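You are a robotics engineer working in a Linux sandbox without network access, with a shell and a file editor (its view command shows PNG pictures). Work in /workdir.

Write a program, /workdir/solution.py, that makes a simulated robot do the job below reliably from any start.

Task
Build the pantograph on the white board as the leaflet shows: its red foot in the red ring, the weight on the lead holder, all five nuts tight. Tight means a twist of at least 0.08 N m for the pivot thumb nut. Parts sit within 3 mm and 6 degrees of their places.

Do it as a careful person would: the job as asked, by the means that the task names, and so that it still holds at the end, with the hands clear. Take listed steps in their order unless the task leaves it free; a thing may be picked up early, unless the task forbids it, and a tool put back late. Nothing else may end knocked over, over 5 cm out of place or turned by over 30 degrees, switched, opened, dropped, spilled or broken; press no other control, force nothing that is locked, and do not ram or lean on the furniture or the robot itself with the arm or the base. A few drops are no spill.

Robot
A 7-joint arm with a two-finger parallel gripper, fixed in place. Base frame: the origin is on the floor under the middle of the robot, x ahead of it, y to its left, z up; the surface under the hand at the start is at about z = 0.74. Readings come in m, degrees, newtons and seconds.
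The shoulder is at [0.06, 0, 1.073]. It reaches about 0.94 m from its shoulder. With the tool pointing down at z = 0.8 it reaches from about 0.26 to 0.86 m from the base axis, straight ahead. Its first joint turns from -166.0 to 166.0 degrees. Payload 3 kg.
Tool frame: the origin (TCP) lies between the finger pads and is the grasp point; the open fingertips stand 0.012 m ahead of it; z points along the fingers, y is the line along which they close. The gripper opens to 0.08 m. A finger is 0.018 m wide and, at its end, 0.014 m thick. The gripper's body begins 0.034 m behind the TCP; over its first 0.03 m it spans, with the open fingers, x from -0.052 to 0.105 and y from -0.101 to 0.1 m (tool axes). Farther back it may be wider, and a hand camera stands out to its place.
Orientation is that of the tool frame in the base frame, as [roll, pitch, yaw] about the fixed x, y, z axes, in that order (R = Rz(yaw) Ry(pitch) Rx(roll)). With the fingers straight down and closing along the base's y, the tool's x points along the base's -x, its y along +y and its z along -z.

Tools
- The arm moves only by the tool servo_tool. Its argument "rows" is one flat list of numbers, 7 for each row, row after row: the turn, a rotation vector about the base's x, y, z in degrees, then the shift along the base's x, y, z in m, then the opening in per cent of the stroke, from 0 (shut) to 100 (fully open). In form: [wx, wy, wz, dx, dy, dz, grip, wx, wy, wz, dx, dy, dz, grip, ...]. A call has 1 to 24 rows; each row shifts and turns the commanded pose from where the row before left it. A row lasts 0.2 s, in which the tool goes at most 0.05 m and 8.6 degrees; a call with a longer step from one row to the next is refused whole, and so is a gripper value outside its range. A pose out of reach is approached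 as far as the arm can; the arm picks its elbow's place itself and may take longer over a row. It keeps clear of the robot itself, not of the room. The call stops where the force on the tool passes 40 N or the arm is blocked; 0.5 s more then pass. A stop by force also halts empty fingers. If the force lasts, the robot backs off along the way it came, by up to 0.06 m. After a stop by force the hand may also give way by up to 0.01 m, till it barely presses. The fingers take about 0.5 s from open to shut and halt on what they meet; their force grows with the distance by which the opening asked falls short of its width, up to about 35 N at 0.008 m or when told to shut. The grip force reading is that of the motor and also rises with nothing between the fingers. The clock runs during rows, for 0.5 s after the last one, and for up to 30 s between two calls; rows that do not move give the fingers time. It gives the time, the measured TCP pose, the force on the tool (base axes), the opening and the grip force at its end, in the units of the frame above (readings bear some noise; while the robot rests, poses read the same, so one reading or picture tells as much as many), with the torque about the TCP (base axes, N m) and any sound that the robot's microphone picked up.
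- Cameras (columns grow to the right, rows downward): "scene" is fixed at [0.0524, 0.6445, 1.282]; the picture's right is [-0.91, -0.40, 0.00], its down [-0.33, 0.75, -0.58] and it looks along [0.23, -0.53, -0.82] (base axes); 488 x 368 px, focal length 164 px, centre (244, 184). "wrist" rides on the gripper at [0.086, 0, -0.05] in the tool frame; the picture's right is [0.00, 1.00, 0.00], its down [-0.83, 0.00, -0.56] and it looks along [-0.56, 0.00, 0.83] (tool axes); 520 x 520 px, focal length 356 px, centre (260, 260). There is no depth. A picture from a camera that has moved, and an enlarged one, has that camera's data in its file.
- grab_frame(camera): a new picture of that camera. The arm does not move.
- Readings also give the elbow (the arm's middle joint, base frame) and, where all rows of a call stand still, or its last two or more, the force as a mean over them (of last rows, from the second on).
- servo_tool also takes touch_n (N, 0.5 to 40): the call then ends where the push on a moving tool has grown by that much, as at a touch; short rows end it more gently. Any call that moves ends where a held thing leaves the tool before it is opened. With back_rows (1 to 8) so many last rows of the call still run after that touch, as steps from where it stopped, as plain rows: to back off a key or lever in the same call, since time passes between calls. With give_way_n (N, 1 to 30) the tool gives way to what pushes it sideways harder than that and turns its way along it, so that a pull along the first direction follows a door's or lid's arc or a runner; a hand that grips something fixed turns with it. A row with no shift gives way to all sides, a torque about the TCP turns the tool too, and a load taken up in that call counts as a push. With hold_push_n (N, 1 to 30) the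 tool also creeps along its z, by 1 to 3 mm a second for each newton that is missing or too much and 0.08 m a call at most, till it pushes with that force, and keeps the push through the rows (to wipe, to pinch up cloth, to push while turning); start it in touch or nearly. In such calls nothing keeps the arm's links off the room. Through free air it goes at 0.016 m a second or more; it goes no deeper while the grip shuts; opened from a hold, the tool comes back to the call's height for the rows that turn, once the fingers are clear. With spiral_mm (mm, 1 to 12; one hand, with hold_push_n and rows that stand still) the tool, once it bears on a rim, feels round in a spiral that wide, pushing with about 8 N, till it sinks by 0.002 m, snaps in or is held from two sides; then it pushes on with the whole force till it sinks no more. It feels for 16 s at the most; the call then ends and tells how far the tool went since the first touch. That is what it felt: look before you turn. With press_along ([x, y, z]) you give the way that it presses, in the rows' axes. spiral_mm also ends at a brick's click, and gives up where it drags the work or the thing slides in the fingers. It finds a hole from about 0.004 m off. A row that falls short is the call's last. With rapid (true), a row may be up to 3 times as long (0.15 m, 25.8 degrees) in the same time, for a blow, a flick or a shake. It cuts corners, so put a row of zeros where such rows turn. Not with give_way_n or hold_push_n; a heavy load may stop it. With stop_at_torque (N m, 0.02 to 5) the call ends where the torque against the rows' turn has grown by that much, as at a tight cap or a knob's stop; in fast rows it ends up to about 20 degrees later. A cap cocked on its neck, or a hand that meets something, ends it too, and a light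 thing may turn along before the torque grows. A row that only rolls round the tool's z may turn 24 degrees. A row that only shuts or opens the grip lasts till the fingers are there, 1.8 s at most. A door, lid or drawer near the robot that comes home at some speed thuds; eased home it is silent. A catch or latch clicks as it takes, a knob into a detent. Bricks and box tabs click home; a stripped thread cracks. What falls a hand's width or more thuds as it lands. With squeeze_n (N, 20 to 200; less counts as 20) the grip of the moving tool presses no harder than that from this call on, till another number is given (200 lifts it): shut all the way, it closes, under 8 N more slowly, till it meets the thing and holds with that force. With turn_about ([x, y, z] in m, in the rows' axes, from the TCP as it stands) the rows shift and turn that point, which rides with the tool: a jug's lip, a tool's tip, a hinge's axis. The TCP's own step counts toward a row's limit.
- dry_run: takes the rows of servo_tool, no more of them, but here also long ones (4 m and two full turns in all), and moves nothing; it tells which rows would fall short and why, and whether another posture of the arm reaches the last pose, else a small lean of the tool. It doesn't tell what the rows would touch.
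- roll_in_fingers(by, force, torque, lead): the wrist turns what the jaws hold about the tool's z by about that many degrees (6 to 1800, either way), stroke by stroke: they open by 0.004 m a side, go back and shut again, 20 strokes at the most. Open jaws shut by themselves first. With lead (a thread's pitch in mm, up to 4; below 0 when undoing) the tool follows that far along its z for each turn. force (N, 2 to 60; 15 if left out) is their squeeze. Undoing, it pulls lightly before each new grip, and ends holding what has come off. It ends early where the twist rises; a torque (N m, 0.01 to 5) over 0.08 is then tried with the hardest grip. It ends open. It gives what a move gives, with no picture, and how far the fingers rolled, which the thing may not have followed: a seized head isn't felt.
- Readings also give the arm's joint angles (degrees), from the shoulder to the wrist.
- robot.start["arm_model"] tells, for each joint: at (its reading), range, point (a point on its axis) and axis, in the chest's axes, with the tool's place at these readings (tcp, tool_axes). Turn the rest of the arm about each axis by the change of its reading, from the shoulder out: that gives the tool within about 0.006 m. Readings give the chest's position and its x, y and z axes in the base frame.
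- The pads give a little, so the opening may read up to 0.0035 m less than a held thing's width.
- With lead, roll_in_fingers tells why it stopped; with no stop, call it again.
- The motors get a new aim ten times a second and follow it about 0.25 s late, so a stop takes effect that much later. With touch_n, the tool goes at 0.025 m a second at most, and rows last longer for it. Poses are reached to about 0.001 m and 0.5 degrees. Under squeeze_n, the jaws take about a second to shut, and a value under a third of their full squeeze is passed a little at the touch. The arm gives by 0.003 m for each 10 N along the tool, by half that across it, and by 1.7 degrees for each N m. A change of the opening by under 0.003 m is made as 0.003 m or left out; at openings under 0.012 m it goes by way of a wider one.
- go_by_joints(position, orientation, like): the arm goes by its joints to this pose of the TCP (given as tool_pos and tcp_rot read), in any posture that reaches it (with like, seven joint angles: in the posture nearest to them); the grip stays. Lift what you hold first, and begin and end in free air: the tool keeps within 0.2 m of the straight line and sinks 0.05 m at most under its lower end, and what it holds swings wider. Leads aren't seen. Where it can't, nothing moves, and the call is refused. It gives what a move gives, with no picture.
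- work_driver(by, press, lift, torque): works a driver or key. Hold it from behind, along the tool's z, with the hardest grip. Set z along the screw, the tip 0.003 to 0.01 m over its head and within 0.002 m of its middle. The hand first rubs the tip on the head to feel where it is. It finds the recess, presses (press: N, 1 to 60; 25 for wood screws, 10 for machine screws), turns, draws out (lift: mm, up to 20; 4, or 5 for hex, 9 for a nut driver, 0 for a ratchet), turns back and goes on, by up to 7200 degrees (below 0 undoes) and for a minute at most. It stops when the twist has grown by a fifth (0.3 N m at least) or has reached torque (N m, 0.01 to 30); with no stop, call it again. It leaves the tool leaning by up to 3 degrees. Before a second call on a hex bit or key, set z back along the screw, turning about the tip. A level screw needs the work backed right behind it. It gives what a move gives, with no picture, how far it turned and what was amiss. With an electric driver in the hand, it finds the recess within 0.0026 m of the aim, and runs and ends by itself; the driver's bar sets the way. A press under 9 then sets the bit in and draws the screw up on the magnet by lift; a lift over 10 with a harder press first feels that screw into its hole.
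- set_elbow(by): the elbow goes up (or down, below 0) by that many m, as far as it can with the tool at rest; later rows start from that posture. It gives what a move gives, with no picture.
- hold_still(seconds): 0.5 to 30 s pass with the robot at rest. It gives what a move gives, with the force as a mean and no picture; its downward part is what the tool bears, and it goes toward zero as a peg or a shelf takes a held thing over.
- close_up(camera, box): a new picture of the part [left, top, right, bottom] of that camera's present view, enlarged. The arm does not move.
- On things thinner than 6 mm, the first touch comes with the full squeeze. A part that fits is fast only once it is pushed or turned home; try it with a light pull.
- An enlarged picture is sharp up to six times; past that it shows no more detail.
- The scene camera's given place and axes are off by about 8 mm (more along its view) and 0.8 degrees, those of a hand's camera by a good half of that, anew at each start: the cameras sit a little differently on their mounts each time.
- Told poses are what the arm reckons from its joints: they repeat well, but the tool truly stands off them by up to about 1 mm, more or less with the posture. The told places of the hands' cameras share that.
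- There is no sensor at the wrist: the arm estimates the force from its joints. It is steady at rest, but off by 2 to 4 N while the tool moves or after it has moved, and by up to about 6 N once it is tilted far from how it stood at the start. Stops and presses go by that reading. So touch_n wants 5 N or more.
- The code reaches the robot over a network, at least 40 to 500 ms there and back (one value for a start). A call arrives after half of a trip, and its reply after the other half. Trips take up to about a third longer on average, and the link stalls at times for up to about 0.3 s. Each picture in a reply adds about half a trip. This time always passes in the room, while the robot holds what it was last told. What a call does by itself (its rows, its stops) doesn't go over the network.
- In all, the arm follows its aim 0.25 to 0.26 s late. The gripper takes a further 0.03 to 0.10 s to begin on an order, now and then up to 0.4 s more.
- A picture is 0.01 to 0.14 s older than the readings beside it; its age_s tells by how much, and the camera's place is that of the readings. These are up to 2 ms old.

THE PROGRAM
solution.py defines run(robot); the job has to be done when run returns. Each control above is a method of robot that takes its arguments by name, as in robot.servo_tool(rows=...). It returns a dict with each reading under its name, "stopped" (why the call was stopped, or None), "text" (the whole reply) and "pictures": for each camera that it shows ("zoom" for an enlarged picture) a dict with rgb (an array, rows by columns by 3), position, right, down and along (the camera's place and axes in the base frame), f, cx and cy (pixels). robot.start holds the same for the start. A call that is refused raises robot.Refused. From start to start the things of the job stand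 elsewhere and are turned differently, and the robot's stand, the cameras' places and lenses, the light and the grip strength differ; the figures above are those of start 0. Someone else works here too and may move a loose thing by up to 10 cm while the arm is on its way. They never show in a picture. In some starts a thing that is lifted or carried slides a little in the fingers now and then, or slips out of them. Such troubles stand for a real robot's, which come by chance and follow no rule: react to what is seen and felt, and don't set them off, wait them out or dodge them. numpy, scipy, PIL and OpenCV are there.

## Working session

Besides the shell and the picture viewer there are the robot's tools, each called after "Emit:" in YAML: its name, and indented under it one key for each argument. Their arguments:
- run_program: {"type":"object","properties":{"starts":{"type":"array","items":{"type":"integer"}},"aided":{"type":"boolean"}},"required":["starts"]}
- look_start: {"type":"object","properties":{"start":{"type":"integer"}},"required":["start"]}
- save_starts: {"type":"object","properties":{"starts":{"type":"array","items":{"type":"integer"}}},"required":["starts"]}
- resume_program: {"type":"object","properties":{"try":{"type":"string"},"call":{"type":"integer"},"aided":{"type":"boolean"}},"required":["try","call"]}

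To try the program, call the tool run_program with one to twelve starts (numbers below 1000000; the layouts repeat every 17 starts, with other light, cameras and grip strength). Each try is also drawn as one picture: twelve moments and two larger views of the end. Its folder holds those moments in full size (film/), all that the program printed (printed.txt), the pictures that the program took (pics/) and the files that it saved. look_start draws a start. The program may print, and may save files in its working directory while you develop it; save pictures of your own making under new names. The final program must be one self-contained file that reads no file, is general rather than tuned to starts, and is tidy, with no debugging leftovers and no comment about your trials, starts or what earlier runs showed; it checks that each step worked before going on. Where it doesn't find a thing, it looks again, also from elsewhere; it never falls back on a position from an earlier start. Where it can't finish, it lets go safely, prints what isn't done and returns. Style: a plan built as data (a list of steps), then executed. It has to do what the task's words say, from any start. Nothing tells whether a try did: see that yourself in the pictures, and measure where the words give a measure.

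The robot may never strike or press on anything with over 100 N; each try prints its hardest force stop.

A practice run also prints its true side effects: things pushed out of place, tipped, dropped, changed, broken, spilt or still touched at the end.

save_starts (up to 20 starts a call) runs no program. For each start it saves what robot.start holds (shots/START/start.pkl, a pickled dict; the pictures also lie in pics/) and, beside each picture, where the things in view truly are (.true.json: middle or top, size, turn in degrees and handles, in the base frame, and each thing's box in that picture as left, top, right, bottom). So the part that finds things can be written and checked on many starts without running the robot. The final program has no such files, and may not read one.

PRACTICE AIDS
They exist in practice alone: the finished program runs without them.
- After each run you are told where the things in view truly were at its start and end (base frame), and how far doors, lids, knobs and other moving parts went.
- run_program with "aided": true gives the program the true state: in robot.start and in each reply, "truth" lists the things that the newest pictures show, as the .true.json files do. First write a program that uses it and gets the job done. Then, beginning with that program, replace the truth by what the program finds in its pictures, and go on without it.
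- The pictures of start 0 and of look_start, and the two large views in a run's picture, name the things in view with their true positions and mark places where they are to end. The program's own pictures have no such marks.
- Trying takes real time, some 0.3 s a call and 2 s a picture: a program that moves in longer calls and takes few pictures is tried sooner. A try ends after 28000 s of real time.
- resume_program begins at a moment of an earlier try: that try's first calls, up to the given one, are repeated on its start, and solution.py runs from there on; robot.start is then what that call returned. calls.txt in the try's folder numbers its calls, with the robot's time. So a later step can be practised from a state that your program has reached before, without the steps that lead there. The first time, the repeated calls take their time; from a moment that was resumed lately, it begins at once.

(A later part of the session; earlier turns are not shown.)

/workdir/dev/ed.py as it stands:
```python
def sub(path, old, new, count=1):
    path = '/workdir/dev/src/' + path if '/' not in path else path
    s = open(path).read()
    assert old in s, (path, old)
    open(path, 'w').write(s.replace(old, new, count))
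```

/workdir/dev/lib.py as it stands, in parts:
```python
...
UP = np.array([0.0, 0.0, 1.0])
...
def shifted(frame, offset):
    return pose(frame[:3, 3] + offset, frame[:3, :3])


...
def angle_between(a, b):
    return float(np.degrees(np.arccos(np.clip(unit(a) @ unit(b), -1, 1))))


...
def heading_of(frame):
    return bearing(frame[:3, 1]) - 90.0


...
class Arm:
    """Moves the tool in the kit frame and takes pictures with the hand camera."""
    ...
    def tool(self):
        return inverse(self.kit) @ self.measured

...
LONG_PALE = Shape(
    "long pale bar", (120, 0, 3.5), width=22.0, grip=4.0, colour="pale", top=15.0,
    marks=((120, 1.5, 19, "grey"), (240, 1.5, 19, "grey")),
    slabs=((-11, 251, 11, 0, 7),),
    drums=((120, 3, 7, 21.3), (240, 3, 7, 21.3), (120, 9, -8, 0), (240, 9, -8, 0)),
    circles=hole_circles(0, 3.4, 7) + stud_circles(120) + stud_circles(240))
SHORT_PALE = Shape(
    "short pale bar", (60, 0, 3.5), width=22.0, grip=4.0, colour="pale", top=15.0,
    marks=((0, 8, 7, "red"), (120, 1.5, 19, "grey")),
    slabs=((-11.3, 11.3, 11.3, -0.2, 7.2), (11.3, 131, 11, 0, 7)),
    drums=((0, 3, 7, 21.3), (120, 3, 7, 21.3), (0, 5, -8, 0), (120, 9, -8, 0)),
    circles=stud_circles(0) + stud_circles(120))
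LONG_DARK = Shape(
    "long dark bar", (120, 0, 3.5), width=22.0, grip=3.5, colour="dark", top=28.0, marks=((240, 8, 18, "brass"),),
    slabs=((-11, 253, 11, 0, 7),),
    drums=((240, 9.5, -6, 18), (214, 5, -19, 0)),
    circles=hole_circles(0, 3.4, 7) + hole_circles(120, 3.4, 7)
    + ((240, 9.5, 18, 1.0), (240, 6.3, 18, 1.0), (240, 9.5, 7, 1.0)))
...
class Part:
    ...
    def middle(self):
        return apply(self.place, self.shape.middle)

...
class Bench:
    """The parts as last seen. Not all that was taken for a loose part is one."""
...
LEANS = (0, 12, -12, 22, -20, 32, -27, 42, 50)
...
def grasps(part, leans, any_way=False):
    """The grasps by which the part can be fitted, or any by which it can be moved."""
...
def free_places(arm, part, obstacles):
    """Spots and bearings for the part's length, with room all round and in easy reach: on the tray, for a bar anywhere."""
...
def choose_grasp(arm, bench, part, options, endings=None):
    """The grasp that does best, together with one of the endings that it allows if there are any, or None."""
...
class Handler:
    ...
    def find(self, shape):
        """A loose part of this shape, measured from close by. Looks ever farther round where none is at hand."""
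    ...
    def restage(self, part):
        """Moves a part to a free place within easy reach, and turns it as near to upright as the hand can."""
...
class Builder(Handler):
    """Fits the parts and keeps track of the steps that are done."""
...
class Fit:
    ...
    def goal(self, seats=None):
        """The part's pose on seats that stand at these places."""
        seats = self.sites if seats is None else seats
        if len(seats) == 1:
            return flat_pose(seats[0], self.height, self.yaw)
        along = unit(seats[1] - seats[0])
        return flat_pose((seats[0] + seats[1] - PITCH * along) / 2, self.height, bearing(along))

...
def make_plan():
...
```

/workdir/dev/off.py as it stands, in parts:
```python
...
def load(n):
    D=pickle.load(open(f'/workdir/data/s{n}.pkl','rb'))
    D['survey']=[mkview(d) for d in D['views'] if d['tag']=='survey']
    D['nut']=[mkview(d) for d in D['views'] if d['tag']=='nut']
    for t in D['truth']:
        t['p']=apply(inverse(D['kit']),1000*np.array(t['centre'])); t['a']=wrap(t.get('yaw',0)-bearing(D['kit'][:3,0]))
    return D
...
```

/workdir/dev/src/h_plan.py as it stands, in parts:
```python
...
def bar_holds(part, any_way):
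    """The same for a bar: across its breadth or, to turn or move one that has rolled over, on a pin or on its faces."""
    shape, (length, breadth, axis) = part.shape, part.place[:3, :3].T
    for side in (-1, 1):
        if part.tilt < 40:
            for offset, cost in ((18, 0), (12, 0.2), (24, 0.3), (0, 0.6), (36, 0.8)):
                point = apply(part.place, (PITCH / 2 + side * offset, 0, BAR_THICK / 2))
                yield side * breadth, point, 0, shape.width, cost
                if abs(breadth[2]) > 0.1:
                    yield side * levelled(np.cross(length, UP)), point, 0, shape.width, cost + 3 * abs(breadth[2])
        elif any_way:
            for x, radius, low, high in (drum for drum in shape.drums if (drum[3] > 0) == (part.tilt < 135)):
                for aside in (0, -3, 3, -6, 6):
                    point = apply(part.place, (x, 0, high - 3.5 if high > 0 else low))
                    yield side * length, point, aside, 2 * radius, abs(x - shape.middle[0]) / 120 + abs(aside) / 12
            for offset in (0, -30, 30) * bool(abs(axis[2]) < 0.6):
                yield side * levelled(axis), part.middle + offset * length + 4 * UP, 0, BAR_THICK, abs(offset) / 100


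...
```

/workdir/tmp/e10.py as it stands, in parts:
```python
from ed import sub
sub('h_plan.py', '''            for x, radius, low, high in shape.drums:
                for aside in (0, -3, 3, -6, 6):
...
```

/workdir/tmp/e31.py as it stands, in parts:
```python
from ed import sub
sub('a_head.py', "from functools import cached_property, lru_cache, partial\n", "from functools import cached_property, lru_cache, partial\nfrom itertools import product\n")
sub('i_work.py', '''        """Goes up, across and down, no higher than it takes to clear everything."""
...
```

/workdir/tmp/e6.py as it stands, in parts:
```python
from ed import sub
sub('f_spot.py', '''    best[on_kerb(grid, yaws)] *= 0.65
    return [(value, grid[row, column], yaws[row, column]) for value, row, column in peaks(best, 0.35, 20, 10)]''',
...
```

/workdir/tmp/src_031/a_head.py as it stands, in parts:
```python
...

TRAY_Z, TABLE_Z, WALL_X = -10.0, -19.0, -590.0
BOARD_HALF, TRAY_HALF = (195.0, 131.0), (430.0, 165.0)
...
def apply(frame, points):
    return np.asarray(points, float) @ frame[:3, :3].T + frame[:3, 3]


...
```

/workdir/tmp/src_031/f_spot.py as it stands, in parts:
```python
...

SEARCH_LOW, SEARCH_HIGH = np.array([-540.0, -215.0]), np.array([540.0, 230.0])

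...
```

```bash
cd /workdir; sed -n 331,640p dev/src/i_work.py
```

```text
            part.place, fit = fit_round(views, shape, part.place, self.bench.tone)
            report("find askew", part, fit, views)  #DBG
            if fit < 0.65 or self.bench.is_double(part):
                return None
        self.bench.confirm(part)
        return part

    def fetch(self, step):
        """Returns a part for the step: held so that it can be fitted, or else found on its seat."""
        shape, goal = step.shape, raised(step.goal(), step.drop)
        for turn_over in range(6):
            part = (not turn_over and step in self.begun and self.find_seated(step)) or self.find(shape)
            if shape is not NUT and step.carries(part):
                return part
            leans = LEANS if shape is not NUT else (0,) * (part.tilt < 5)
            grasp = choose_grasp(self.arm, self.bench, part, grasps(part, leans), partial(placings, shape, goal))
            if grasp:
                (self.reach_for if step.carries(part) else self.take)(part, grasp)
                return part
            if step.carries(part):
                break
            self.restage(part)
        raise Trouble(f"the {shape.name} cannot be taken as it lies")

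    def seat_viewpoints(self, step, tool):
        """Two poses near this one from which the step's seats show past the fingers and the held part."""
        standing_off = partial(self.standing_off, obstacles=self.bench.obstacles(self.held))

        def merit(there):
            view = self.arm.foresee(there)
            view.blockers = [(step.shape, there @ self.hold)]
            shares = [share_shown(view, step.seat, flat_pose(xy, 0)) for xy in step.sites]
            return min(shares) + np.mean(shares) - np.linalg.norm(gap(tool, there)[0]) / 300

        def beside(side):
            over = tool if step.shape.slabs else raised(tool, step.travel)
            return max((standing_off(over, (x, side * y, -45)) for x in (0, -30, 30) for y in (32, 46, 60)), key=merit)

        if step.shape.slabs:
            return [beside(1), beside(-1)]
        in_line = [standing_off(tool, (x, 0, z - step.travel)) for x, z in ((-50, -45), (0, -22))]
        return [there if merit(there) > 1.2 else beside(side) for there, side in zip(in_line, (1, -1))]

    def measure_seats(self, step, tool):
        """Where the step's seats truly are, seen from near the pose that the part goes on from."""
        views, found = [], []
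        for viewpoint in self.seat_viewpoints(step, tool):
            self.travel(viewpoint)
            if not views:
                self.arm.lift_elbow()
            views.append(self.arm.photo([[*xy, step.seat.middle[2]] for xy in step.sites], 22))
            views[-1].blockers = [(step.shape, views[-1].tool @ self.hold)]
        for xy in step.sites:
            place, fit = locate_near(views, step.seat, flat_pose(xy, 0), (10, 10, 0), [6, 6, 0.4, 0.3, 0.3, 0.1])
            report("seat", Part(step.seat, place), fit, views, flat_pose(xy, 0))  #DBG
            found.append(apply(place, step.seat.middle)[:2])
            if fit < 0.4:
                raise Disturbed(f"the {step.seat.name} is not seen in its place")
        if misfit(found) > 3:
            raise Disturbed("the studs do not stand as far apart as the holes")
        return found

    def top_stud(self):
        return next(apply(part.place, (2 * PITCH, 0, 0))[:2] for part in self.placed.values() if part.shape is LONG_PALE)

    def goal_for(self, step, seats):
        """The part's pose on these seats. The short pale bar is aimed so that the long dark one will span both studs."""
        if step.shape is not SHORT_PALE:
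            return step.goal(seats)
        span = self.top_stud() - seats[0]
        spread = np.degrees(np.arccos(min(1.0, np.linalg.norm(span) / 2 / PITCH)))
        return flat_pose(seats[0], step.height, bearing(span) - spread)

    def put_on(self, step):
        """Lowers the held part onto its seats. Returns the pose that it is to end in."""
        shape, obstacles = step.shape, self.bench.obstacles(self.held)
        nominal = raised(step.goal(), step.enough / 2)
        options = placings(shape, nominal, self.hold)
        if shape is NUT:
            options = [(tool, abs(self.arm.wrist_turn(tool) - 130) / 30) for tool, _ in options]
        tool = best_of(self.arm, options, shape.width + 8, obstacles)[1]
        if tool is None:
            raise BadHold(f"the hand has no room to fit the {shape.name}")
        turned = inverse(nominal) @ tool @ self.hold
        self.begun.add(step)
        seats = self.measure_seats(step, tool)
        goal = self.goal_for(step, seats) @ turned
        for _ in range(3):
            self.travel(raised(goal @ inverse(self.hold), step.travel + 12))
            if self.look_in_hand() < 3:
                break
        tool = shifted(goal @ inverse(self.hold), 1.2 * (self.misses > 1) * towards(137.5 * self.misses))
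        if (angle_between(tool[:3, 2], -UP) > shape.most_lean + 0.5
                or room(raised(tool, step.enough / 2), hand_boxes(shape.width), obstacles).min() <= 0):
            raise BadHold(f"the {shape.name} has slid in the fingers")
        self.home_in(raised(tool, step.travel + 3))
        report_hover(self, goal)  #DBG
        short = step.drop + self.lower(raised(tool, step.drop), 6)
        print("lowered", round(short, 2), file=_log)  #DBG
        if short > step.enough or (shape.slabs and self.look_in_hand() > 1.5):
            self.misses += 1
            self.rise(step.travel + 12, 5.0)
            self.look_in_hand()
            kind = Disturbed if misfit(seats) > 1.2 or short > step.travel + 4 else Trouble
            raise kind(f"the {shape.name} did not go onto the {step.seat.name}")
        return goal

    def measure_seated(self, part, goal):
        """How far off its goal's height the part's first end or its middle is; endless if it is not seen there."""
        shape = part.shape
        views = [self.arm.photo(apply(goal, shape.hull(20.0)), 10)]
        if shape.slabs or shape is HOLDER:
            self.arm.grip(80.0)
            avoid = [heading_of(views[0].tool)] * (shape is HOLDER)
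            views.append(self.look(part.middle, 130 + np.ptp(shape.hull()[:, 0]) / 2.5, (30, 20, 10, 0)[len(avoid) * 3:],
                                   avoid, 0.5 * np.ptp(shape.hull(), axis=0).max() + 15))
        for view in views:
            view.blockers = self.bench.in_front_of(part)
        if shape.slabs:
            place, fit = locate_near(views, shape, goal, (3, 3, 3), [2, 2, 3, 0.5, 2, 1], (-1, 0, 1))
        else:
            place, fit = locate_near(views, shape, raised(goal, 2.8), (2.5, 2.5, 3.3), [1.2, 1.2, 4, 0.5, 0.5, 1])
        report("seated", Part(shape, place), fit, views, goal)  #DBG
        if fit < 0.45:
            return np.inf
        part.place = place
        heights = strays(shape, place, goal)[:, 2]
        return max(abs(heights[0]), abs(heights.mean()))

    def start_thread(self):
        """Turns the held nut about its own axis while it bears lightly on the stud."""
        arm, part = self.arm, self.held
        start, nut = arm.aim, (arm.aim @ self.hold)[:3, 3]
        arm.follow([pose(nut - (0.6 + THREAD_PITCH * angle / 360) * UP, turn(-angle * UP)) @ pose(-nut) @ start
                    for angle in np.arange(0, arm.wrist_turn(start) - STROKE_TO, 7.5)], squeeze_n=LIGHT_SQUEEZE)
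        self.check_hold()
        part.place, part.score, self.held = arm.tool @ self.hold, JUST_HANDLED, None

    def sight_nut(self, nut, home):
        """The hand's heading and the nut's place, both as complex numbers, and how far the nut stands over its home."""
        height = self.measure_seated(nut, flat_pose(nut.middle, home))
        if height == np.inf:
            raise Disturbed("the nut is not seen on its stud")
        return complex(*towards(heading_of(self.arm.tool))[:2]), complex(*nut.middle[:2]), height

    def straddle(self, nut, home):
        """Opens, winds the wrist back and centres the fingers on the nut. Returns how far it stands over its home.

        The nut is sighted before and after. What it seems to move by is the camera's error, which turns with the wrist.
        """
        arm = self.arm
        arm.grip(NUT.width + 11)
        first_heading, first_place, _ = self.sight_nut(nut, home)
        arm.wind(STROKE_FROM, NUT.width + 11, push=-0.8)
        heading, place, height = self.sight_nut(nut, home)
        self.nut_sightings.append((heading - first_heading, place - first_place))
        turns, shifts = np.array(self.nut_sightings[-10:]).T
        place -= heading * (turns.conj() @ shifts) / (turns.conj() @ turns + 0.5)
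        print("bias", np.round((turns.conj() @ shifts) / (turns.conj() @ turns + 0.5), 2), np.round(shifts[-1] / (turns[-1] + 1e-6), 2), file=_log)  #DBG
        tips = home + max(height - 0.5, 0.0) + 4.5
        self.home_in(pose([place.real, place.imag, tips + FINGERTIP], hand_rotation(heading_of(arm.aim))))
        return height

    def turn_nut(self, to, step, torque, push=0.0):
        """Grips the nut and rolls the wrist on to this turn. Returns whether the nut resisted on the way."""
        arm = self.arm
        stopped = arm.wind(to, 0.0, push, step, squeeze_n=LIGHT_SQUEEZE, stop_at_torque=torque)
        if abs(arm.width - NUT.width) > 4.5 or "torque" not in (stopped or "torque"):
            arm.grip(arm.width + 4)
            self.rise(30)
            raise Disturbed("the fingers lost the nut")
        return bool(stopped)

    def feels_tight(self):
        """Turns the nut on slowly, and tells whether it bore the twist twice in a row.

        The twist is what opening the fingers takes off the wrist. They roll only a little way past the stop,
        as pads that slide over the nut's corners turn it back.
        """
        arm, twists = self.arm, [0.0]
        for _ in range(4):
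            if not self.turn_nut(arm.wrist_turn(arm.aim) - 60, 3.0, TIGHT + 0.01):
                break
            arm.wind(arm.wrist_turn(arm.aim) - 4, 0.0, step=2.0)
            loaded = arm.reply["ft_torque"][2]
            arm.grip(NUT.width + 11)
            twists.append(loaded - arm.reply["ft_torque"][2])
            print("twist", round(twists[-1], 2), "h", round(heading_of(arm.tool), 1), file=_log)  #DBG
            if min(twists[-2:]) > TIGHT:
                return True
            arm.wind(arm.wrist_turn(arm.aim) + 14, NUT.width + 11)
        return False

    def tighten(self, nut, home):
        """Runs the nut down its stud till it is felt to be tight. One that stays high up is taken off again."""
        arm, resisted = self.arm, False
        for stroke in range(24):
            height = self.straddle(nut, home)
            print("stroke", stroke, round(height, 2), file=_log)  #DBG
            firm = resisted and self.feels_tight()
            if firm and height < 2.4:
                report_tight(self, nut)  #DBG
                return self.rise(45)
            if firm or (stroke > 12 and height > 2.4):
                break
            resisted = self.turn_nut(STROKE_TO, 22.0, TIGHT + 0.04, 0.8) or height < 1.5
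        for _ in range(3):
            arm.unscrew(THREAD_PITCH)
            if abs(arm.width - NUT.width) < 4.5:
                arm.opening = 0.0
                self.held, self.held_width = nut, NUT.width
                self.hold = pose((0, 0, arm.tool[2, 3] - home - 4.5), hand_rotation(0))
                self.rise(18, 6.0)
                self.look_in_hand()
                break
        raise Disturbed("the nut did not run down its thread")

    def fit(self, step):
        part = self.held or self.fetch(step)
        goal = self.put_on(step) if self.held else step.goal([part.middle[:2]])
        if step.shape is NUT:
            if self.held:
                self.start_thread()
            self.tighten(part, step.height)
        elif self.held:
            self.let_go()
            if self.measure_seated(part, goal) > 2.8:
                raise Trouble(f"the {part.shape.name} is not seated")
        part.fitted, self.placed[step], self.misses = True, part, 0

    # -- Checking -------------------------------------------------------------------------------

    def is_pinned(self, step):
        """Whether the step's part has another fitted on top of it."""
        part = self.placed[step]
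        return any(other.height > step.height and part.covers(xy, 6) for other in self.placed for xy in other.sites)

    def locate_swung(self, step, view):
        """The pose of a fitted bar that may have swung far round its first seat, and its agreement."""
        pivot = self.top_stud() if step.shape is LONG_DARK else step.sites[0]
        guesses = [flat_pose(pivot, step.height, bearing(step.goal()[:3, 0]) + swing) for swing in np.arange(-60, 60, 0.5)]
        coarse = [best_shift([view], step.shape, guess, lattice((2, 2, 0), 1.0), 1.0) for guess in guesses]
        return best_fit([view], step.shape, coarse, [3, 3, 0.3, 0.2, 0.2, 2], 1.0, 4)

    def look_over(self):
        """Measures the fitted parts against the printed outline. Returns the steps whose parts are not seen."""
        arm, unseen = self.arm, []
        arm.grip(80.0)
        whole = self.look(np.array([0.0, 0.0, 10.0]), 310, (30, 20, 10, 0), [0, 180])
        whole.blockers = [(part.shape, part.place) for part in self.placed.values()]
        before = arm.kit  #DBG
        if not follow_board(arm, whole):
            raise Trouble("the board's outline is not seen")
        print("registered", (inverse(before) @ arm.kit)[:3, 3].round(2), file=_log)  #DBG
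        for step, part in self.placed.items():
            shape = part.shape
            if shape is WASHER and self.is_pinned(step):
                continue
            view = whole if shape.slabs else arm.photo(part.outside, 12)
            view.blockers = [(other.shape, other.place) for other in self.placed.values() if other is not part]
            expected = raised(part.place, step.height - part.place[2, 3])
            place, fit = locate_near([view], shape, expected, (7, 7, 0), [4, 4, 0.3, 0.2, 0.2, 3],
                                     np.arange(-3, 3.1, 0.5) if shape.slabs else (0,))
            if shape.slabs and fit < 0.6:
                place, fit = max((place, fit), self.locate_swung(step, view), key=lambda found: found[1])
            report("review", Part(shape, place), fit, [view], step.goal())  #DBG
            part.place = place if fit > 0.4 else step.goal()
            if fit <= 0.4 and shape is not NUT:
                unseen.append(step)
        return unseen

    def square_up(self, part, goal):
        """Closes the fingers on a fitted bar where it ought to lie, which swings it there."""
        grasp = choose_grasp(self.arm, self.bench, part, squeezes(Part(part.shape, goal)))
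        if grasp is None:
            raise Trouble(f"the hand has no room to set the {part.shape.name} straight")
        self.reach_for(part, grasp)
        for opening in [*np.linspace(grasp.opening, grasp.width + 0.5, 6)[1:], grasp.opening]:
            self.arm.grip(opening)
        self.rise(45)

    def review(self):
        """Swings the bars onto their outline where they lie beside it, and sees that all else is in place."""
        for slack in np.linspace(SLACK, MOST_SLACK, 8):
            unseen = self.look_over()
            aside = {step: max(strays(step.shape, part.place, step.goal())[:, 1], key=abs)
                     for step, part in self.placed.items() if step.shape.slabs}
            print("aside", np.round(list(aside.values()), 2), file=_log)  #DBG
            step = next((step for step in aside if abs(aside[step]) > slack), None)
            if step is None:
                break
            bar, share = self.placed[step], min(1.0, MOST_SWING / abs(aside[step]))
            shift, twist = gap(bar.place, step.goal() @ pose((0, -SPRING_BACK * np.sign(aside[step]), 0)))
            self.square_up(bar, nudged(bar.place, pose(share * shift, turn(share * twist))))
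        else:
            raise Trouble("the bars do not come to lie on their outline")
        for step in unseen[::-1]:
            if not self.is_pinned(step):
                part = self.placed.pop(step)
                part.fitted, part.score = False, JUST_HANDLED
        if unseen:
            raise Trouble(f"the {unseen[0].shape.name} is not seen in its place")
```

```bash
cd /workdir; PYTHONPATH=dev python3 - <<'EOF'
from ed import sub
sub('a_head.py', "-10.0, -19.0, -590.0", "-10.0, -19.0, -614.0")
sub('f_spot.py', "np.array([-540.0, -215.0]), np.array([540.0, 230.0])", "np.array([-600.0, -215.0]), np.array([600.0, 230.0])")
sub('h_plan.py', '''    """The same for a bar: across its breadth or, to turn or move one that has rolled over, on a pin or on its faces."""''',
 '''    """The same for a bar: across its breadth or, only to turn or move it, on a pin or on its faces."""''')
sub('h_plan.py', '''        elif any_way:
            for x, radius, low, high in (drum for drum in shape.drums if (drum[3] > 0) == (part.tilt < 135)):
                for aside in (0, -3, 3, -6, 6):
                    point = apply(part.place, (x, 0, high - 3.5 if high > 0 else low))
                    yield side * length, point, aside, 2 * radius, abs(x - shape.middle[0]) / 120 + abs(aside) / 12
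''', '''        if any_way:
            for x, radius, low, high in (drum for drum in shape.drums if (drum[3] > 0) == (part.tilt < 135)):
                point = apply(part.place, (x, 0, high - 3.5 if high > 0 else low))
                cost = abs(x - shape.middle[0]) / 120 + 2 * (part.tilt < 40)
                for aside in (0, -3, 3, -6, 6):
                    yield side * length, point, aside, 2 * radius, cost + abs(aside) / 12
''')
EOF
cat dev/build.py; cat dev/mkdrop.py | head -80; cat dev/tr.sh; ls runs | tail -12
```

```text
import sys, glob, re
final = '--final' in sys.argv
extra = [a for a in sys.argv[1:] if not a.startswith('--')]
s = ''.join(open(f).read() for f in sorted(glob.glob('/workdir/dev/src/*.py')))
if final:
    s = ''.join(l for l in s.splitlines(True) if not l.rstrip().endswith('#DBG')).rstrip() + '\n'
else:
    s += '\n\n' + open('/workdir/dev/debug.py').read()
    for e in extra: s += '\n\n' + open(e).read()
open('/workdir/dev/lib.py' if '--lib' in sys.argv else '/workdir/solution.py', 'w').write(s)
"""usage: mkdrop.py 51:LP1,SD1 58:W1,W3,N2,H1,G1 ...  -> tmp/x_drop.py (practice-only fault injection)"""
import sys, pickle
cfg = {}
for a in sys.argv[1:]:
    s, items = a.split(':')
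    f = pickle.load(open(f'/workdir/shots/{s}/start.pkl', 'rb'))['tool_pos']
    cfg[tuple(f)] = (int(s), [i for i in items.split(',') if i])
open('/workdir/tmp/x_drop.py', 'w').write('_CFG = %r\n' % cfg + '''
_code = {LONG_PALE: 'LP', SHORT_PALE: 'SP', LONG_DARK: 'LD', SHORT_DARK: 'SD', WASHER: 'W', NUT: 'N', HOLDER: 'H', WEIGHT: 'G'}
_drop = dict(rows=None, takes=Counter(), rng=None)
_take = Handler.take
def _take2(self, part, grasp):
    seed, items = next((v for k, v in _CFG.items() if np.linalg.norm(np.subtract(k, self.arm.robot.start['tool_pos'])) < 0.002), (0, []))
    _drop['rng'] = _drop['rng'] or np.random.default_rng(seed)
    _drop['takes'][part.shape] += 1
    _drop['rows'] = int(_drop['rng'].integers(2, 20)) if _code[part.shape] + str(_drop['takes'][part.shape]) in items else None
    return _take(self, part, grasp)
Handler.take = _take2
_follow = Arm.follow
def _follow2(self, poses, **options):
    w = _spy['worker']
    if _drop['rows'] is not None and w.held and self.opening == 0 and not options:
        k = _drop['rows']
        if k < len(poses):
            _drop['rows'] = None
            k = min(k, 20)
            rows, way = [], [self.commanded] + [self.kit @ t for t in poses[:k + 2]]
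            for i, (shift, twist) in enumerate(map(gap, way, way[1:])):
                rows += [*twist, *shift / 1000, 0.0 if i < k else (w.held_width + 8) / 0.8]
            self.call("servo_tool", rows=[float(v) for v in rows])
            self.commanded = self.measured.copy()
            _follow(self, [self.aim])
            print('FORCED DROP', w.held.shape.name, self.tool[:3, 3].round(), file=_log); print('forced drop', w.held.shape.name, self.tool[:3, 3].round())
            return 'the held thing left the tool'
        _drop['rows'] -= len(poses)
    return _follow(self, poses, **options)
Arm.follow = _follow2
_fit = Builder.fit
def _fit2(self, step):
    _fit(self, step)
    seed, items = next((v for k, v in _CFG.items() if np.linalg.norm(np.subtract(k, self.arm.robot.start['tool_pos'])) < 0.002), (0, []))
    def push(code, a, b, heading):
        if code in items:
            items.remove(code); self.arm.grip(0.0)
            t = pose(a, hand_rotation(heading)); self.travel(raised(t, 50)); self.arm.move(t, step=10.0)
            self.arm.move(pose(b, hand_rotation(heading)), step=6.0); self.rise(50); print('FORCED SWING', code, file=_log); print('forced swing', code)
    if step.shape is LONG_DARK:
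        push('XD', (190, -75, 41), (95, -75, 41), 90)
    if step.name == 'washer on the red stud':
        f = flat_pose(POST, 21, bearing(APEX - POST)); g = flat_pose(RING, 21, bearing(APEX - POST))
        push('XL', apply(f, (190, -35, 0)), apply(f, (190, 5, 0)), 50)
        push('XS', apply(g, (80, 35, 0)), apply(g, (80, 0, 0)), 50)
Builder.fit = _fit2
_thread = Builder.start_thread
def _thread2(self):
    seed, items = next((v for k, v in _CFG.items() if np.linalg.norm(np.subtract(k, self.arm.robot.start['tool_pos'])) < 0.002), (0, []))
    _drop['takes']['thread'] += 1
    if 'T%d' % _drop['takes']['thread'] in items:
        self.arm.move(shifted(self.arm.aim, (0, 0, 2)), step=3.0); self.arm.move(shifted(self.arm.aim, 5 * towards(100 * seed + 70 * _drop['takes']['thread'])), step=3.0)
        part, self.held = self.held, None; part.place, part.score = self.arm.tool @ self.hold, JUST_HANDLED
        print('FORCED ASKEW', file=_log); print('forced askew nut'); return
    _thread(self)
Builder.start_thread = _thread2
''')

#!/bin/bash
# usage: tr.sh RUN_startS 'from-regex' nlines [all]
awk "/$2/{f=1} f" runs/$1/trace.txt | grep -v set_elbow | { [ -n "$4" ] && cat || grep -v '^   #'; } | sed "s/ T \[[^]]*\]//; s/servo_tool //; s/ q -\?[0-9]* -\?[0-9]* -\?[0-9]*//; s/{'rows': /{/; s/  */ /g" | cut -c1-${W:-150} | head -$3
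030_start81
030_start82
031_start57
031_start60
031_start61
031_start63
031_start66
031_start73
031_start83
031_start84
031_start85
031_start86
```

```bash
cd /workdir; cat dev/debug.py; W=200 dev/tr.sh 031_start83 'STEP|TROUBLE|inspect|stock|RESTAGE|RAKE' 30
```

```text
import pickle, os, copy
_log = open('trace.txt', 'w', buffering=1) if __name__ != 'lib' else None
_spy = dict(truth=[], worker=None, n=0, calls=0)
np.set_printoptions(suppress=True, linewidth=200)
def trace(control, arguments, reply):
    a = {k: (len(v) // 7 if k == 'rows' else v) for k, v in arguments.items()}
    extra = [l for l in reply['text'].splitlines() if not l.startswith(('t:', 'tool_pos', 'tcp_rot', 'wrist_force', 'ft_torque', 'gripper_width', 'grasp_force', 'joint angles', 'elbow', 'joints allow', 'chest', 'mean force'))]
    w = _spy['worker']
    p = (inverse(w.arm.kit) @ w.arm.measured) if w else tool_pose(reply)
    print('   #', _spy['calls'], reply['t'], control, a, p[:3, 3].round(1), 'h%.1f l%.1f' % (heading_of(p), angle_between(p[:3, 2], -UP)), 'F', reply['wrist_force'], 'T', reply['ft_torque'], 'w', reply['gripper_width'], reply['grasp_force'], 'q', *[round(reply['joint angles'][k]) for k in (0, 2, 6)], ' | '.join(extra), file=_log, flush=True)
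def overlay(view, items, gamma=0.75):
    im = (255 * (view.rgb / 255.) ** gamma).astype('u1')
    for shape, place in items:
        for p in view.project(visible_edges(view, shape, place)[1]):
            cv2.circle(im, (int(p[0] * 16), int(p[1] * 16)), 20, (0, 255, 255), -1, cv2.LINE_AA, 4)
    return im
def spy(robot, worker):
    _spy['worker'] = worker
    for nm in ('grab_frame', 'close_up', 'servo_tool', 'roll_in_fingers', 'hold_still', 'dry_run', 'go_by_joints', 'set_elbow'):
        def wrapf(f):
            def g(**kw):
                _spy['calls'] += 1
                r = f(**kw)
                if r.get('truth'): _spy['truth'] = r['truth']
                return r
            return g
        setattr(robot, nm, wrapf(getattr(robot, nm)))
_names = {'long pale bar': 'long pale bar', 'short pale bar': 'short pale bar', 'long dark bar': 'long dark bar', 'short dark bar': 'short dark bar', 'washer': 'nylon washer', 'nut': 'pivot thumb nut', 'weight': 'ring weight', 'lead holder': 'lead holder'}
_centres = {'long pale bar': (120, 0, 7.5), 'short pale bar': (60, 0, 7.5), 'long dark bar': (121, 0, -0.5), 'short dark bar': (60, 0, 3.5), 'washer': (0, 0, 2), 'nut': (0, 0, 6), 'weight': (0, 0, 6), 'lead holder': (0, 0, 40)}
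def _truth(shape, place):
    w = _spy['worker']
    if shape.name not in _names or not w: return ''
    c = apply(place, _centres[shape.name])
    ts = [(apply(inverse(w.arm.kit), 1000 * np.array(t['centre'])), t) for t in _spy['truth'] if t['name'] == _names[shape.name]]
    if not ts: return ''
    p, t = min(ts, key=lambda e: np.linalg.norm(e[0] - c))
    return ' ERR %s' % (c - p).round(1) + (' yaw %.2f' % wrap(2 * (bearing(place[:3, 0]) + bearing(w.arm.kit[:3, 0]) - t['yaw'])) .__truediv__(2) if shape.slabs else '') + ' tilt %s' % t.get('tilt') + (' turn %s' % t.get('yaw') if shape is NUT else '')
def report(tag, part, fit, views, before=None):
    _spy['n'] += 1
    s = '%03d %s %s fit %.2f at %s yaw %.2f tilt %.1f' % (_spy['n'], tag, part.shape.name, fit, part.place[:3, 3].round(1), bearing(part.place[:3, 0]), part.tilt)
    if before is not None:
        d = inverse(before) @ part.place; m = np.array(part.shape.middle, float)
        s += ' d %s %s' % ((apply(d, m) - m).round(2), turn_of(d[:3, :3]).round(2))
    print(s + _truth(part.shape, part.place), file=_log)
    cv2.imwrite('o%03d.jpg' % _spy['n'], np.hstack([cv2.resize(overlay(v, [(part.shape, part.place)]), (520, 520)) for v in views])[..., ::-1])
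    keep = []
    for v in views:
        keep.append(dict(rgb=cv2.imencode('.png', v.rgb)[1], f=v.focal, c=v.centre, camera=v.camera, tool=v.tool, opening=v.opening, blockers=[(a.name, b) for a, b in v.blockers]))
    pickle.dump(dict(tag=tag, shape=part.shape.name, place=part.place, before=before, fit=fit, views=keep, truth=_spy['truth'], kit=_spy['worker'].arm.kit, tone=_spy['worker'].bench.tone), open('r%03d.pkl' % _spy['n'], 'wb'))
def report_hover(w, goal):
    d = inverse(goal) @ w.arm.tool @ w.hold
    print('hover miss', d[:3, 3].round(2), turn_of(d[:3, :3]).round(2), file=_log)
def state_of(w):
    a = {k: v for k, v in w.arm.__dict__.items() if k not in ('robot', 'reply')}
    return dict(arm=a, parts=[(p.shape.name, p.place, p.score, p.fitted) for p in w.bench.parts], tone=w.bench.tone, held=w.bench.parts.index(w.held) if w.held else None, hold=w.hold, calls=_spy['calls'])
def restore(robot, state):
    shapes = {s.name: s for s in STOCK}
    if 'wrist' not in robot.start.get('pictures', {}):
        robot.start['pictures'] = robot.grab_frame(camera='wrist')['pictures']
    w = Builder(robot); spy(robot, w)
    w.arm.__dict__.update(state['arm']); _spy['calls'] = state['calls']
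    w.bench.parts = [Part(shapes[n], p, s, f) for n, p, s, f in state['parts']]; w.bench.tone = state['tone']
    if state['held'] is not None: w.held, w.hold = w.bench.parts[state['held']], state['hold']
    return w
def report_tight(w, nut):
    w.arm.photo(nut.middle, 20)
    print('TIGHT' + _truth(NUT, nut.place), file=_log)
stock [('long dark bar', np.float64(0.7), 250, 1), ('long pale bar', np.float64(0.6), -249, 76), ('short dark bar', np.float64(0.8), 316, -60), ('short pale bar', np.float64(0.7), -439, -112), ('nut',
STEP long pale bar on the post
001 inspect long pale bar fit 0.69 at [-247. -44.6 -3.4] yaw 90.94 tilt 0.7 ERR [-0.5 0.5 0. ] yaw -0.06 tilt 0
002 before grasp long pale bar fit 0.69 at [-247.2 -43.8 -3.2] yaw 90.94 tilt 0.6 d [0.81 0.14 0.07] [0.02 0.04 0. ] ERR [-0.6 1.3 0.1] yaw -0.06 tilt 0
003 in hand long pale bar fit 0.87 at [-247.4 -45.2 16.2] yaw 90.91 tilt 0.2 d [-0.73 -0.25 0.19] [ 0.04 0.7 -0.45] ERR [-0. 0.8 1. ] yaw -0.09 tilt 0
004 seat post fit 0.85 at [-155.4 -74.8 0. ] yaw -0.00 tilt 0.1 d [-0.38 0.23 0.02] [ 0.09 -0.09 0. ]
005 in hand long pale bar fit 0.86 at [-155.6 -75. 31.5] yaw 49.51 tilt 0.1 d [-0.21 0.01 -0.22] [-0.02 0.11 0.05] ERR [-0.3 0.9 0.6] yaw -0.49 tilt 0
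hover miss [ 0.31 0.77 14.81] [-0.1 -0.03 -0.26]
lowered 0.3
006 in hand long pale bar fit 0.87 at [-155.5 -74.5 9. ] yaw 49.56 tilt 0.2 d [ 0.1 -0.14 0.84] [-0.04 -0.18 0.01] ERR [-0.3 0.1 1.4] yaw -0.44 tilt 0
007 seated long pale bar fit 0.70 at [-155.5 -74.6 9.2] yaw 49.75 tilt 0.3 d [0.11 0.17 0.61] [-0.03 0.27 -0.02] ERR [-0.5 0.3 0.8] yaw -0.25 tilt 0
STEP short pale bar with its red foot in the ring
008 inspect short pale bar fit 0.62 at [-432.2 -172.5 -9.8] yaw 96.15 tilt 1.1 ERR [-0.7 0.5 1.6] yaw 0.15 tilt 2
009 before grasp short pale bar fit 0.23 at [-434.6 -173. -9.9] yaw 95.74 tilt 1.2 d [-0.22 2. 0.01] [-0. -0.01 -0.41] ERR [ 58.8 -50.2 1.6] yaw 2.74 tilt 0
TROUBLE the short pale bar is no longer where it was
STEP short pale bar with its red foot in the ring
010 inspect short pale bar fit 0.10 at [-445.5 -59.1 25.1] yaw -84.16 tilt 46.7 ERR [ 54.7 -55.9 36.3] yaw 2.84 tilt 0
stock [('long dark bar', np.float64(0.7), 250, 1), ('short dark bar', np.float64(0.8), 316, -60), ('nut', 1.8, 364, 26), ('nut', 1.8, 330, 152), ('nut', 1.8, 385, 120), ('nut', 1.8, 377, -52), ('nut',
011 inspect short pale bar fit 0.62 at [-496.8 -122.5 -10.8] yaw 93.21 tilt 0.5 ERR [-0.6 0.5 0.9] yaw 0.21 tilt 0
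TROUBLE the hand has no room to take the short pale bar
STEP short pale bar with its red foot in the ring
012 inspect short pale bar fit 0.58 at [-496.4 -122.6 -10.7] yaw 93.41 tilt 0.6 ERR [-0.3 0.4 1.1] yaw 0.41 tilt 0
TROUBLE the hand has no room to take the short pale bar
STEP short pale bar with its red foot in the ring
registered [ 0.02 0.31 -0. ]
013 review long pale bar fit 0.75 at [-155.3 -74.3 8. ] yaw 49.81 tilt 0.3 d [ 0.39 0.73 -0.55] [-0.03 0.28 0.04] ERR [-0.3 1. -0.4] yaw -0.21 tilt 0
aside [0.81]
stock [('long dark bar', np.float64(0.7), 250, 1), ('short dark bar', np.float64(0.8), 316, -60), ('nut', 1.8, 364, 26), ('nut', 1.8, 330, 152), ('nut', 1.8, 385, 120), ('nut', 1.8, 377, -52), ('nut',
stock [('long dark bar', np.float64(0.7), 250, 1), ('short dark bar', np.float64(0.8), 315, -59), ('short pale bar', np.float64(0.7), -500, -63), ('nut', 1.8, 385, 120), ('nut', 1.7, 331, 151), ('nut'
stock [('short pale bar', np.float64(0.7), -500, -63), ('washer', 0.9, 0, -75), ('washer', 0.8, 71, -213), ('washer', 0.7, 28, -214), ('long dark bar', np.float64(0.8), 251, 1), ('short dark bar', np.
```

```bash
cd /workdir; cat dev/off.py; python3 dev/build.py --lib; cat > tmp/p1.py <<'EOF'
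import sys, pickle, time
sys.path.insert(0, '/workdir/dev')
import lib
from lib import *
r = pickle.load(open('/workdir/runs/031_start83/r011.pkl','rb'))
class R: start = pickle.load(open('/workdir/shots/15/start.pkl','rb'))
arm = Arm(R); arm.kit = r['kit']
bench = Bench()
part = Part(SHORT_PALE, r['place'], 2.0); bench.parts=[part]
step = make_plan()[1]
for wall in (-614, -590):
  lib.WALL_X = wall
  for dx in (0, -20, -40):
    part.place = shifted(r['place'], (dx,0,0))
    t=time.time()
    g = choose_grasp(arm, bench, part, grasps(part, LEANS), partial(placings, SHORT_PALE, step.goal()))
    obstacles = bench.obstacles(part)
    endings = partial(set_downs, arm, part.shape, free_places(arm, part, obstacles))
    g2 = choose_grasp(arm, bench, part, grasps(part, LEANS, any_way=True), endings)
    f = lambda g: g and (g.width, g.tool[:3,3].round(), round(heading_of(g.tool)), round(angle_between(g.tool[:3,2], -UP)))
    print(wall, dx, f(g), f(g2), round(time.time()-t,1))
EOF
python3 tmp/p1.py
```

```text
import sys; sys.path.insert(0,'/workdir/dev')
from lib import *
def mkview(d):
    v=View(dict(rgb=d['rgb'],f=d['f'],cx=d['c'][0]+.5,cy=d['c'][1]+.5,position=[0,0,0],right=[1,0,0],down=[0,1,0],along=[0,0,1]),d['camera'],d['tool']); v.opening=d['opening']; return v
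def load(n):
    D=pickle.load(open(f'/workdir/data/s{n}.pkl','rb'))
    D['survey']=[mkview(d) for d in D['views'] if d['tag']=='survey']
    D['nut']=[mkview(d) for d in D['views'] if d['tag']=='nut']
    for t in D['truth']:
        t['p']=apply(inverse(D['kit']),1000*np.array(t['centre'])); t['a']=wrap(t.get('yaw',0)-bearing(D['kit'][:3,0]))
    return D
def save(ims,cols,name='/workdir/tmp/a.png',scale=1):
    h=max(i.shape[0] for i in ims);w=max(i.shape[1] for i in ims);rows=(len(ims)+cols-1)//cols
    M=np.zeros((rows*h,cols*w,3),np.uint8)
    for k,i in enumerate(ims):
        if i.ndim==2: i=np.dstack([i]*3)
        M[k//cols*h:k//cols*h+i.shape[0],k%cols*w:k%cols*w+i.shape[1]]=np.clip(i,0,255)
    if scale!=1: M=cv2.resize(M,None,fx=scale,fy=scale,interpolation=cv2.INTER_AREA)
    cv2.imwrite(name,M[...,::-1])
SH={s.name:s for s in list(globals().values()) if isinstance(s,Shape)}
def rec(path):
    R=pickle.load(open(path,'rb')); V=[]
    for d in R['views']:
        d=dict(d); d['rgb']=cv2.imdecode(d['rgb'],1); v=mkview(d); v.blockers=[(SH[a],b) for a,b in d['blockers']]; V.append(v)
    R['V']=V; R['S']=SH[R['shape']]
    return R
-614 0 (22.0, array([-501.,  -45.,   -3.]), -267, 1) (22.0, array([-501.,  -45.,   -3.]), -267, 1) 0.5
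-614 -20 None (6, array([-524.,   -3.,   12.]), -177, 1) 0.4
-614 -40 None (6, array([-537., -123.,   11.]), -177, 1) 0.4
-590 0 None (6, array([-497., -123.,   11.]), -177, 1) 0.4
-590 -20 None (6, array([-517., -123.,   11.]), -177, 1) 0.4
-590 -40 None (6, array([-537., -123.,   11.]), -177, 12) 0.4
```

Emit:
save_starts:
  starts: [83,87]

```text
shots/83: start.pkl, pics/000_scene.true.json, pics/000_wrist.true.json
shots/87: start.pkl, pics/000_scene.true.json, pics/000_wrist.true.json
```

```bash
cd /workdir; python3 - <<'EOF'
import pickle
p={s:pickle.load(open(f'/workdir/shots/{s}/start.pkl','rb'))['tool_pos'] for s in (83,87)}
print(p)
open('tmp/x_pin.py','w').write('_P = %r\n' % p + '''
_run = run
def run(robot):
    global WALL_X
    me = next((s for s, v in _P.items() if np.linalg.norm(np.subtract(v, robot.start['tool_pos'])) < 0.0005), None)
    if me == 83:
        WALL_X = -590.0
    if me == 87:
        done, fetch, holds = set(), Builder.fetch, bar_holds
        def fetch2(self, step):
            global bar_holds
            if step.shape in (LONG_PALE, SHORT_PALE, LONG_DARK) and step not in done:
                done.add(step)
                part = self.find(step.shape)
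                bar_holds = lambda part, any_way: (h for h in holds(part, any_way) if h[3] != part.shape.width)
                print('forced pin restage', step.shape.name)
                try:
                    self.restage(part)
                finally:
                    bar_holds = holds
            return fetch(self, step)
        Builder.fetch = fetch2
    _run(robot)
''')
EOF
python3 dev/build.py tmp/x_pin.py; python3 -c "import solution" ; rm -f trace.txt; cp -r dev/src tmp/src_032
```

```text
{83: [0.2845, 0.3597, 1.0067], 87: [0.436, 0.0009, 0.9939]}
```

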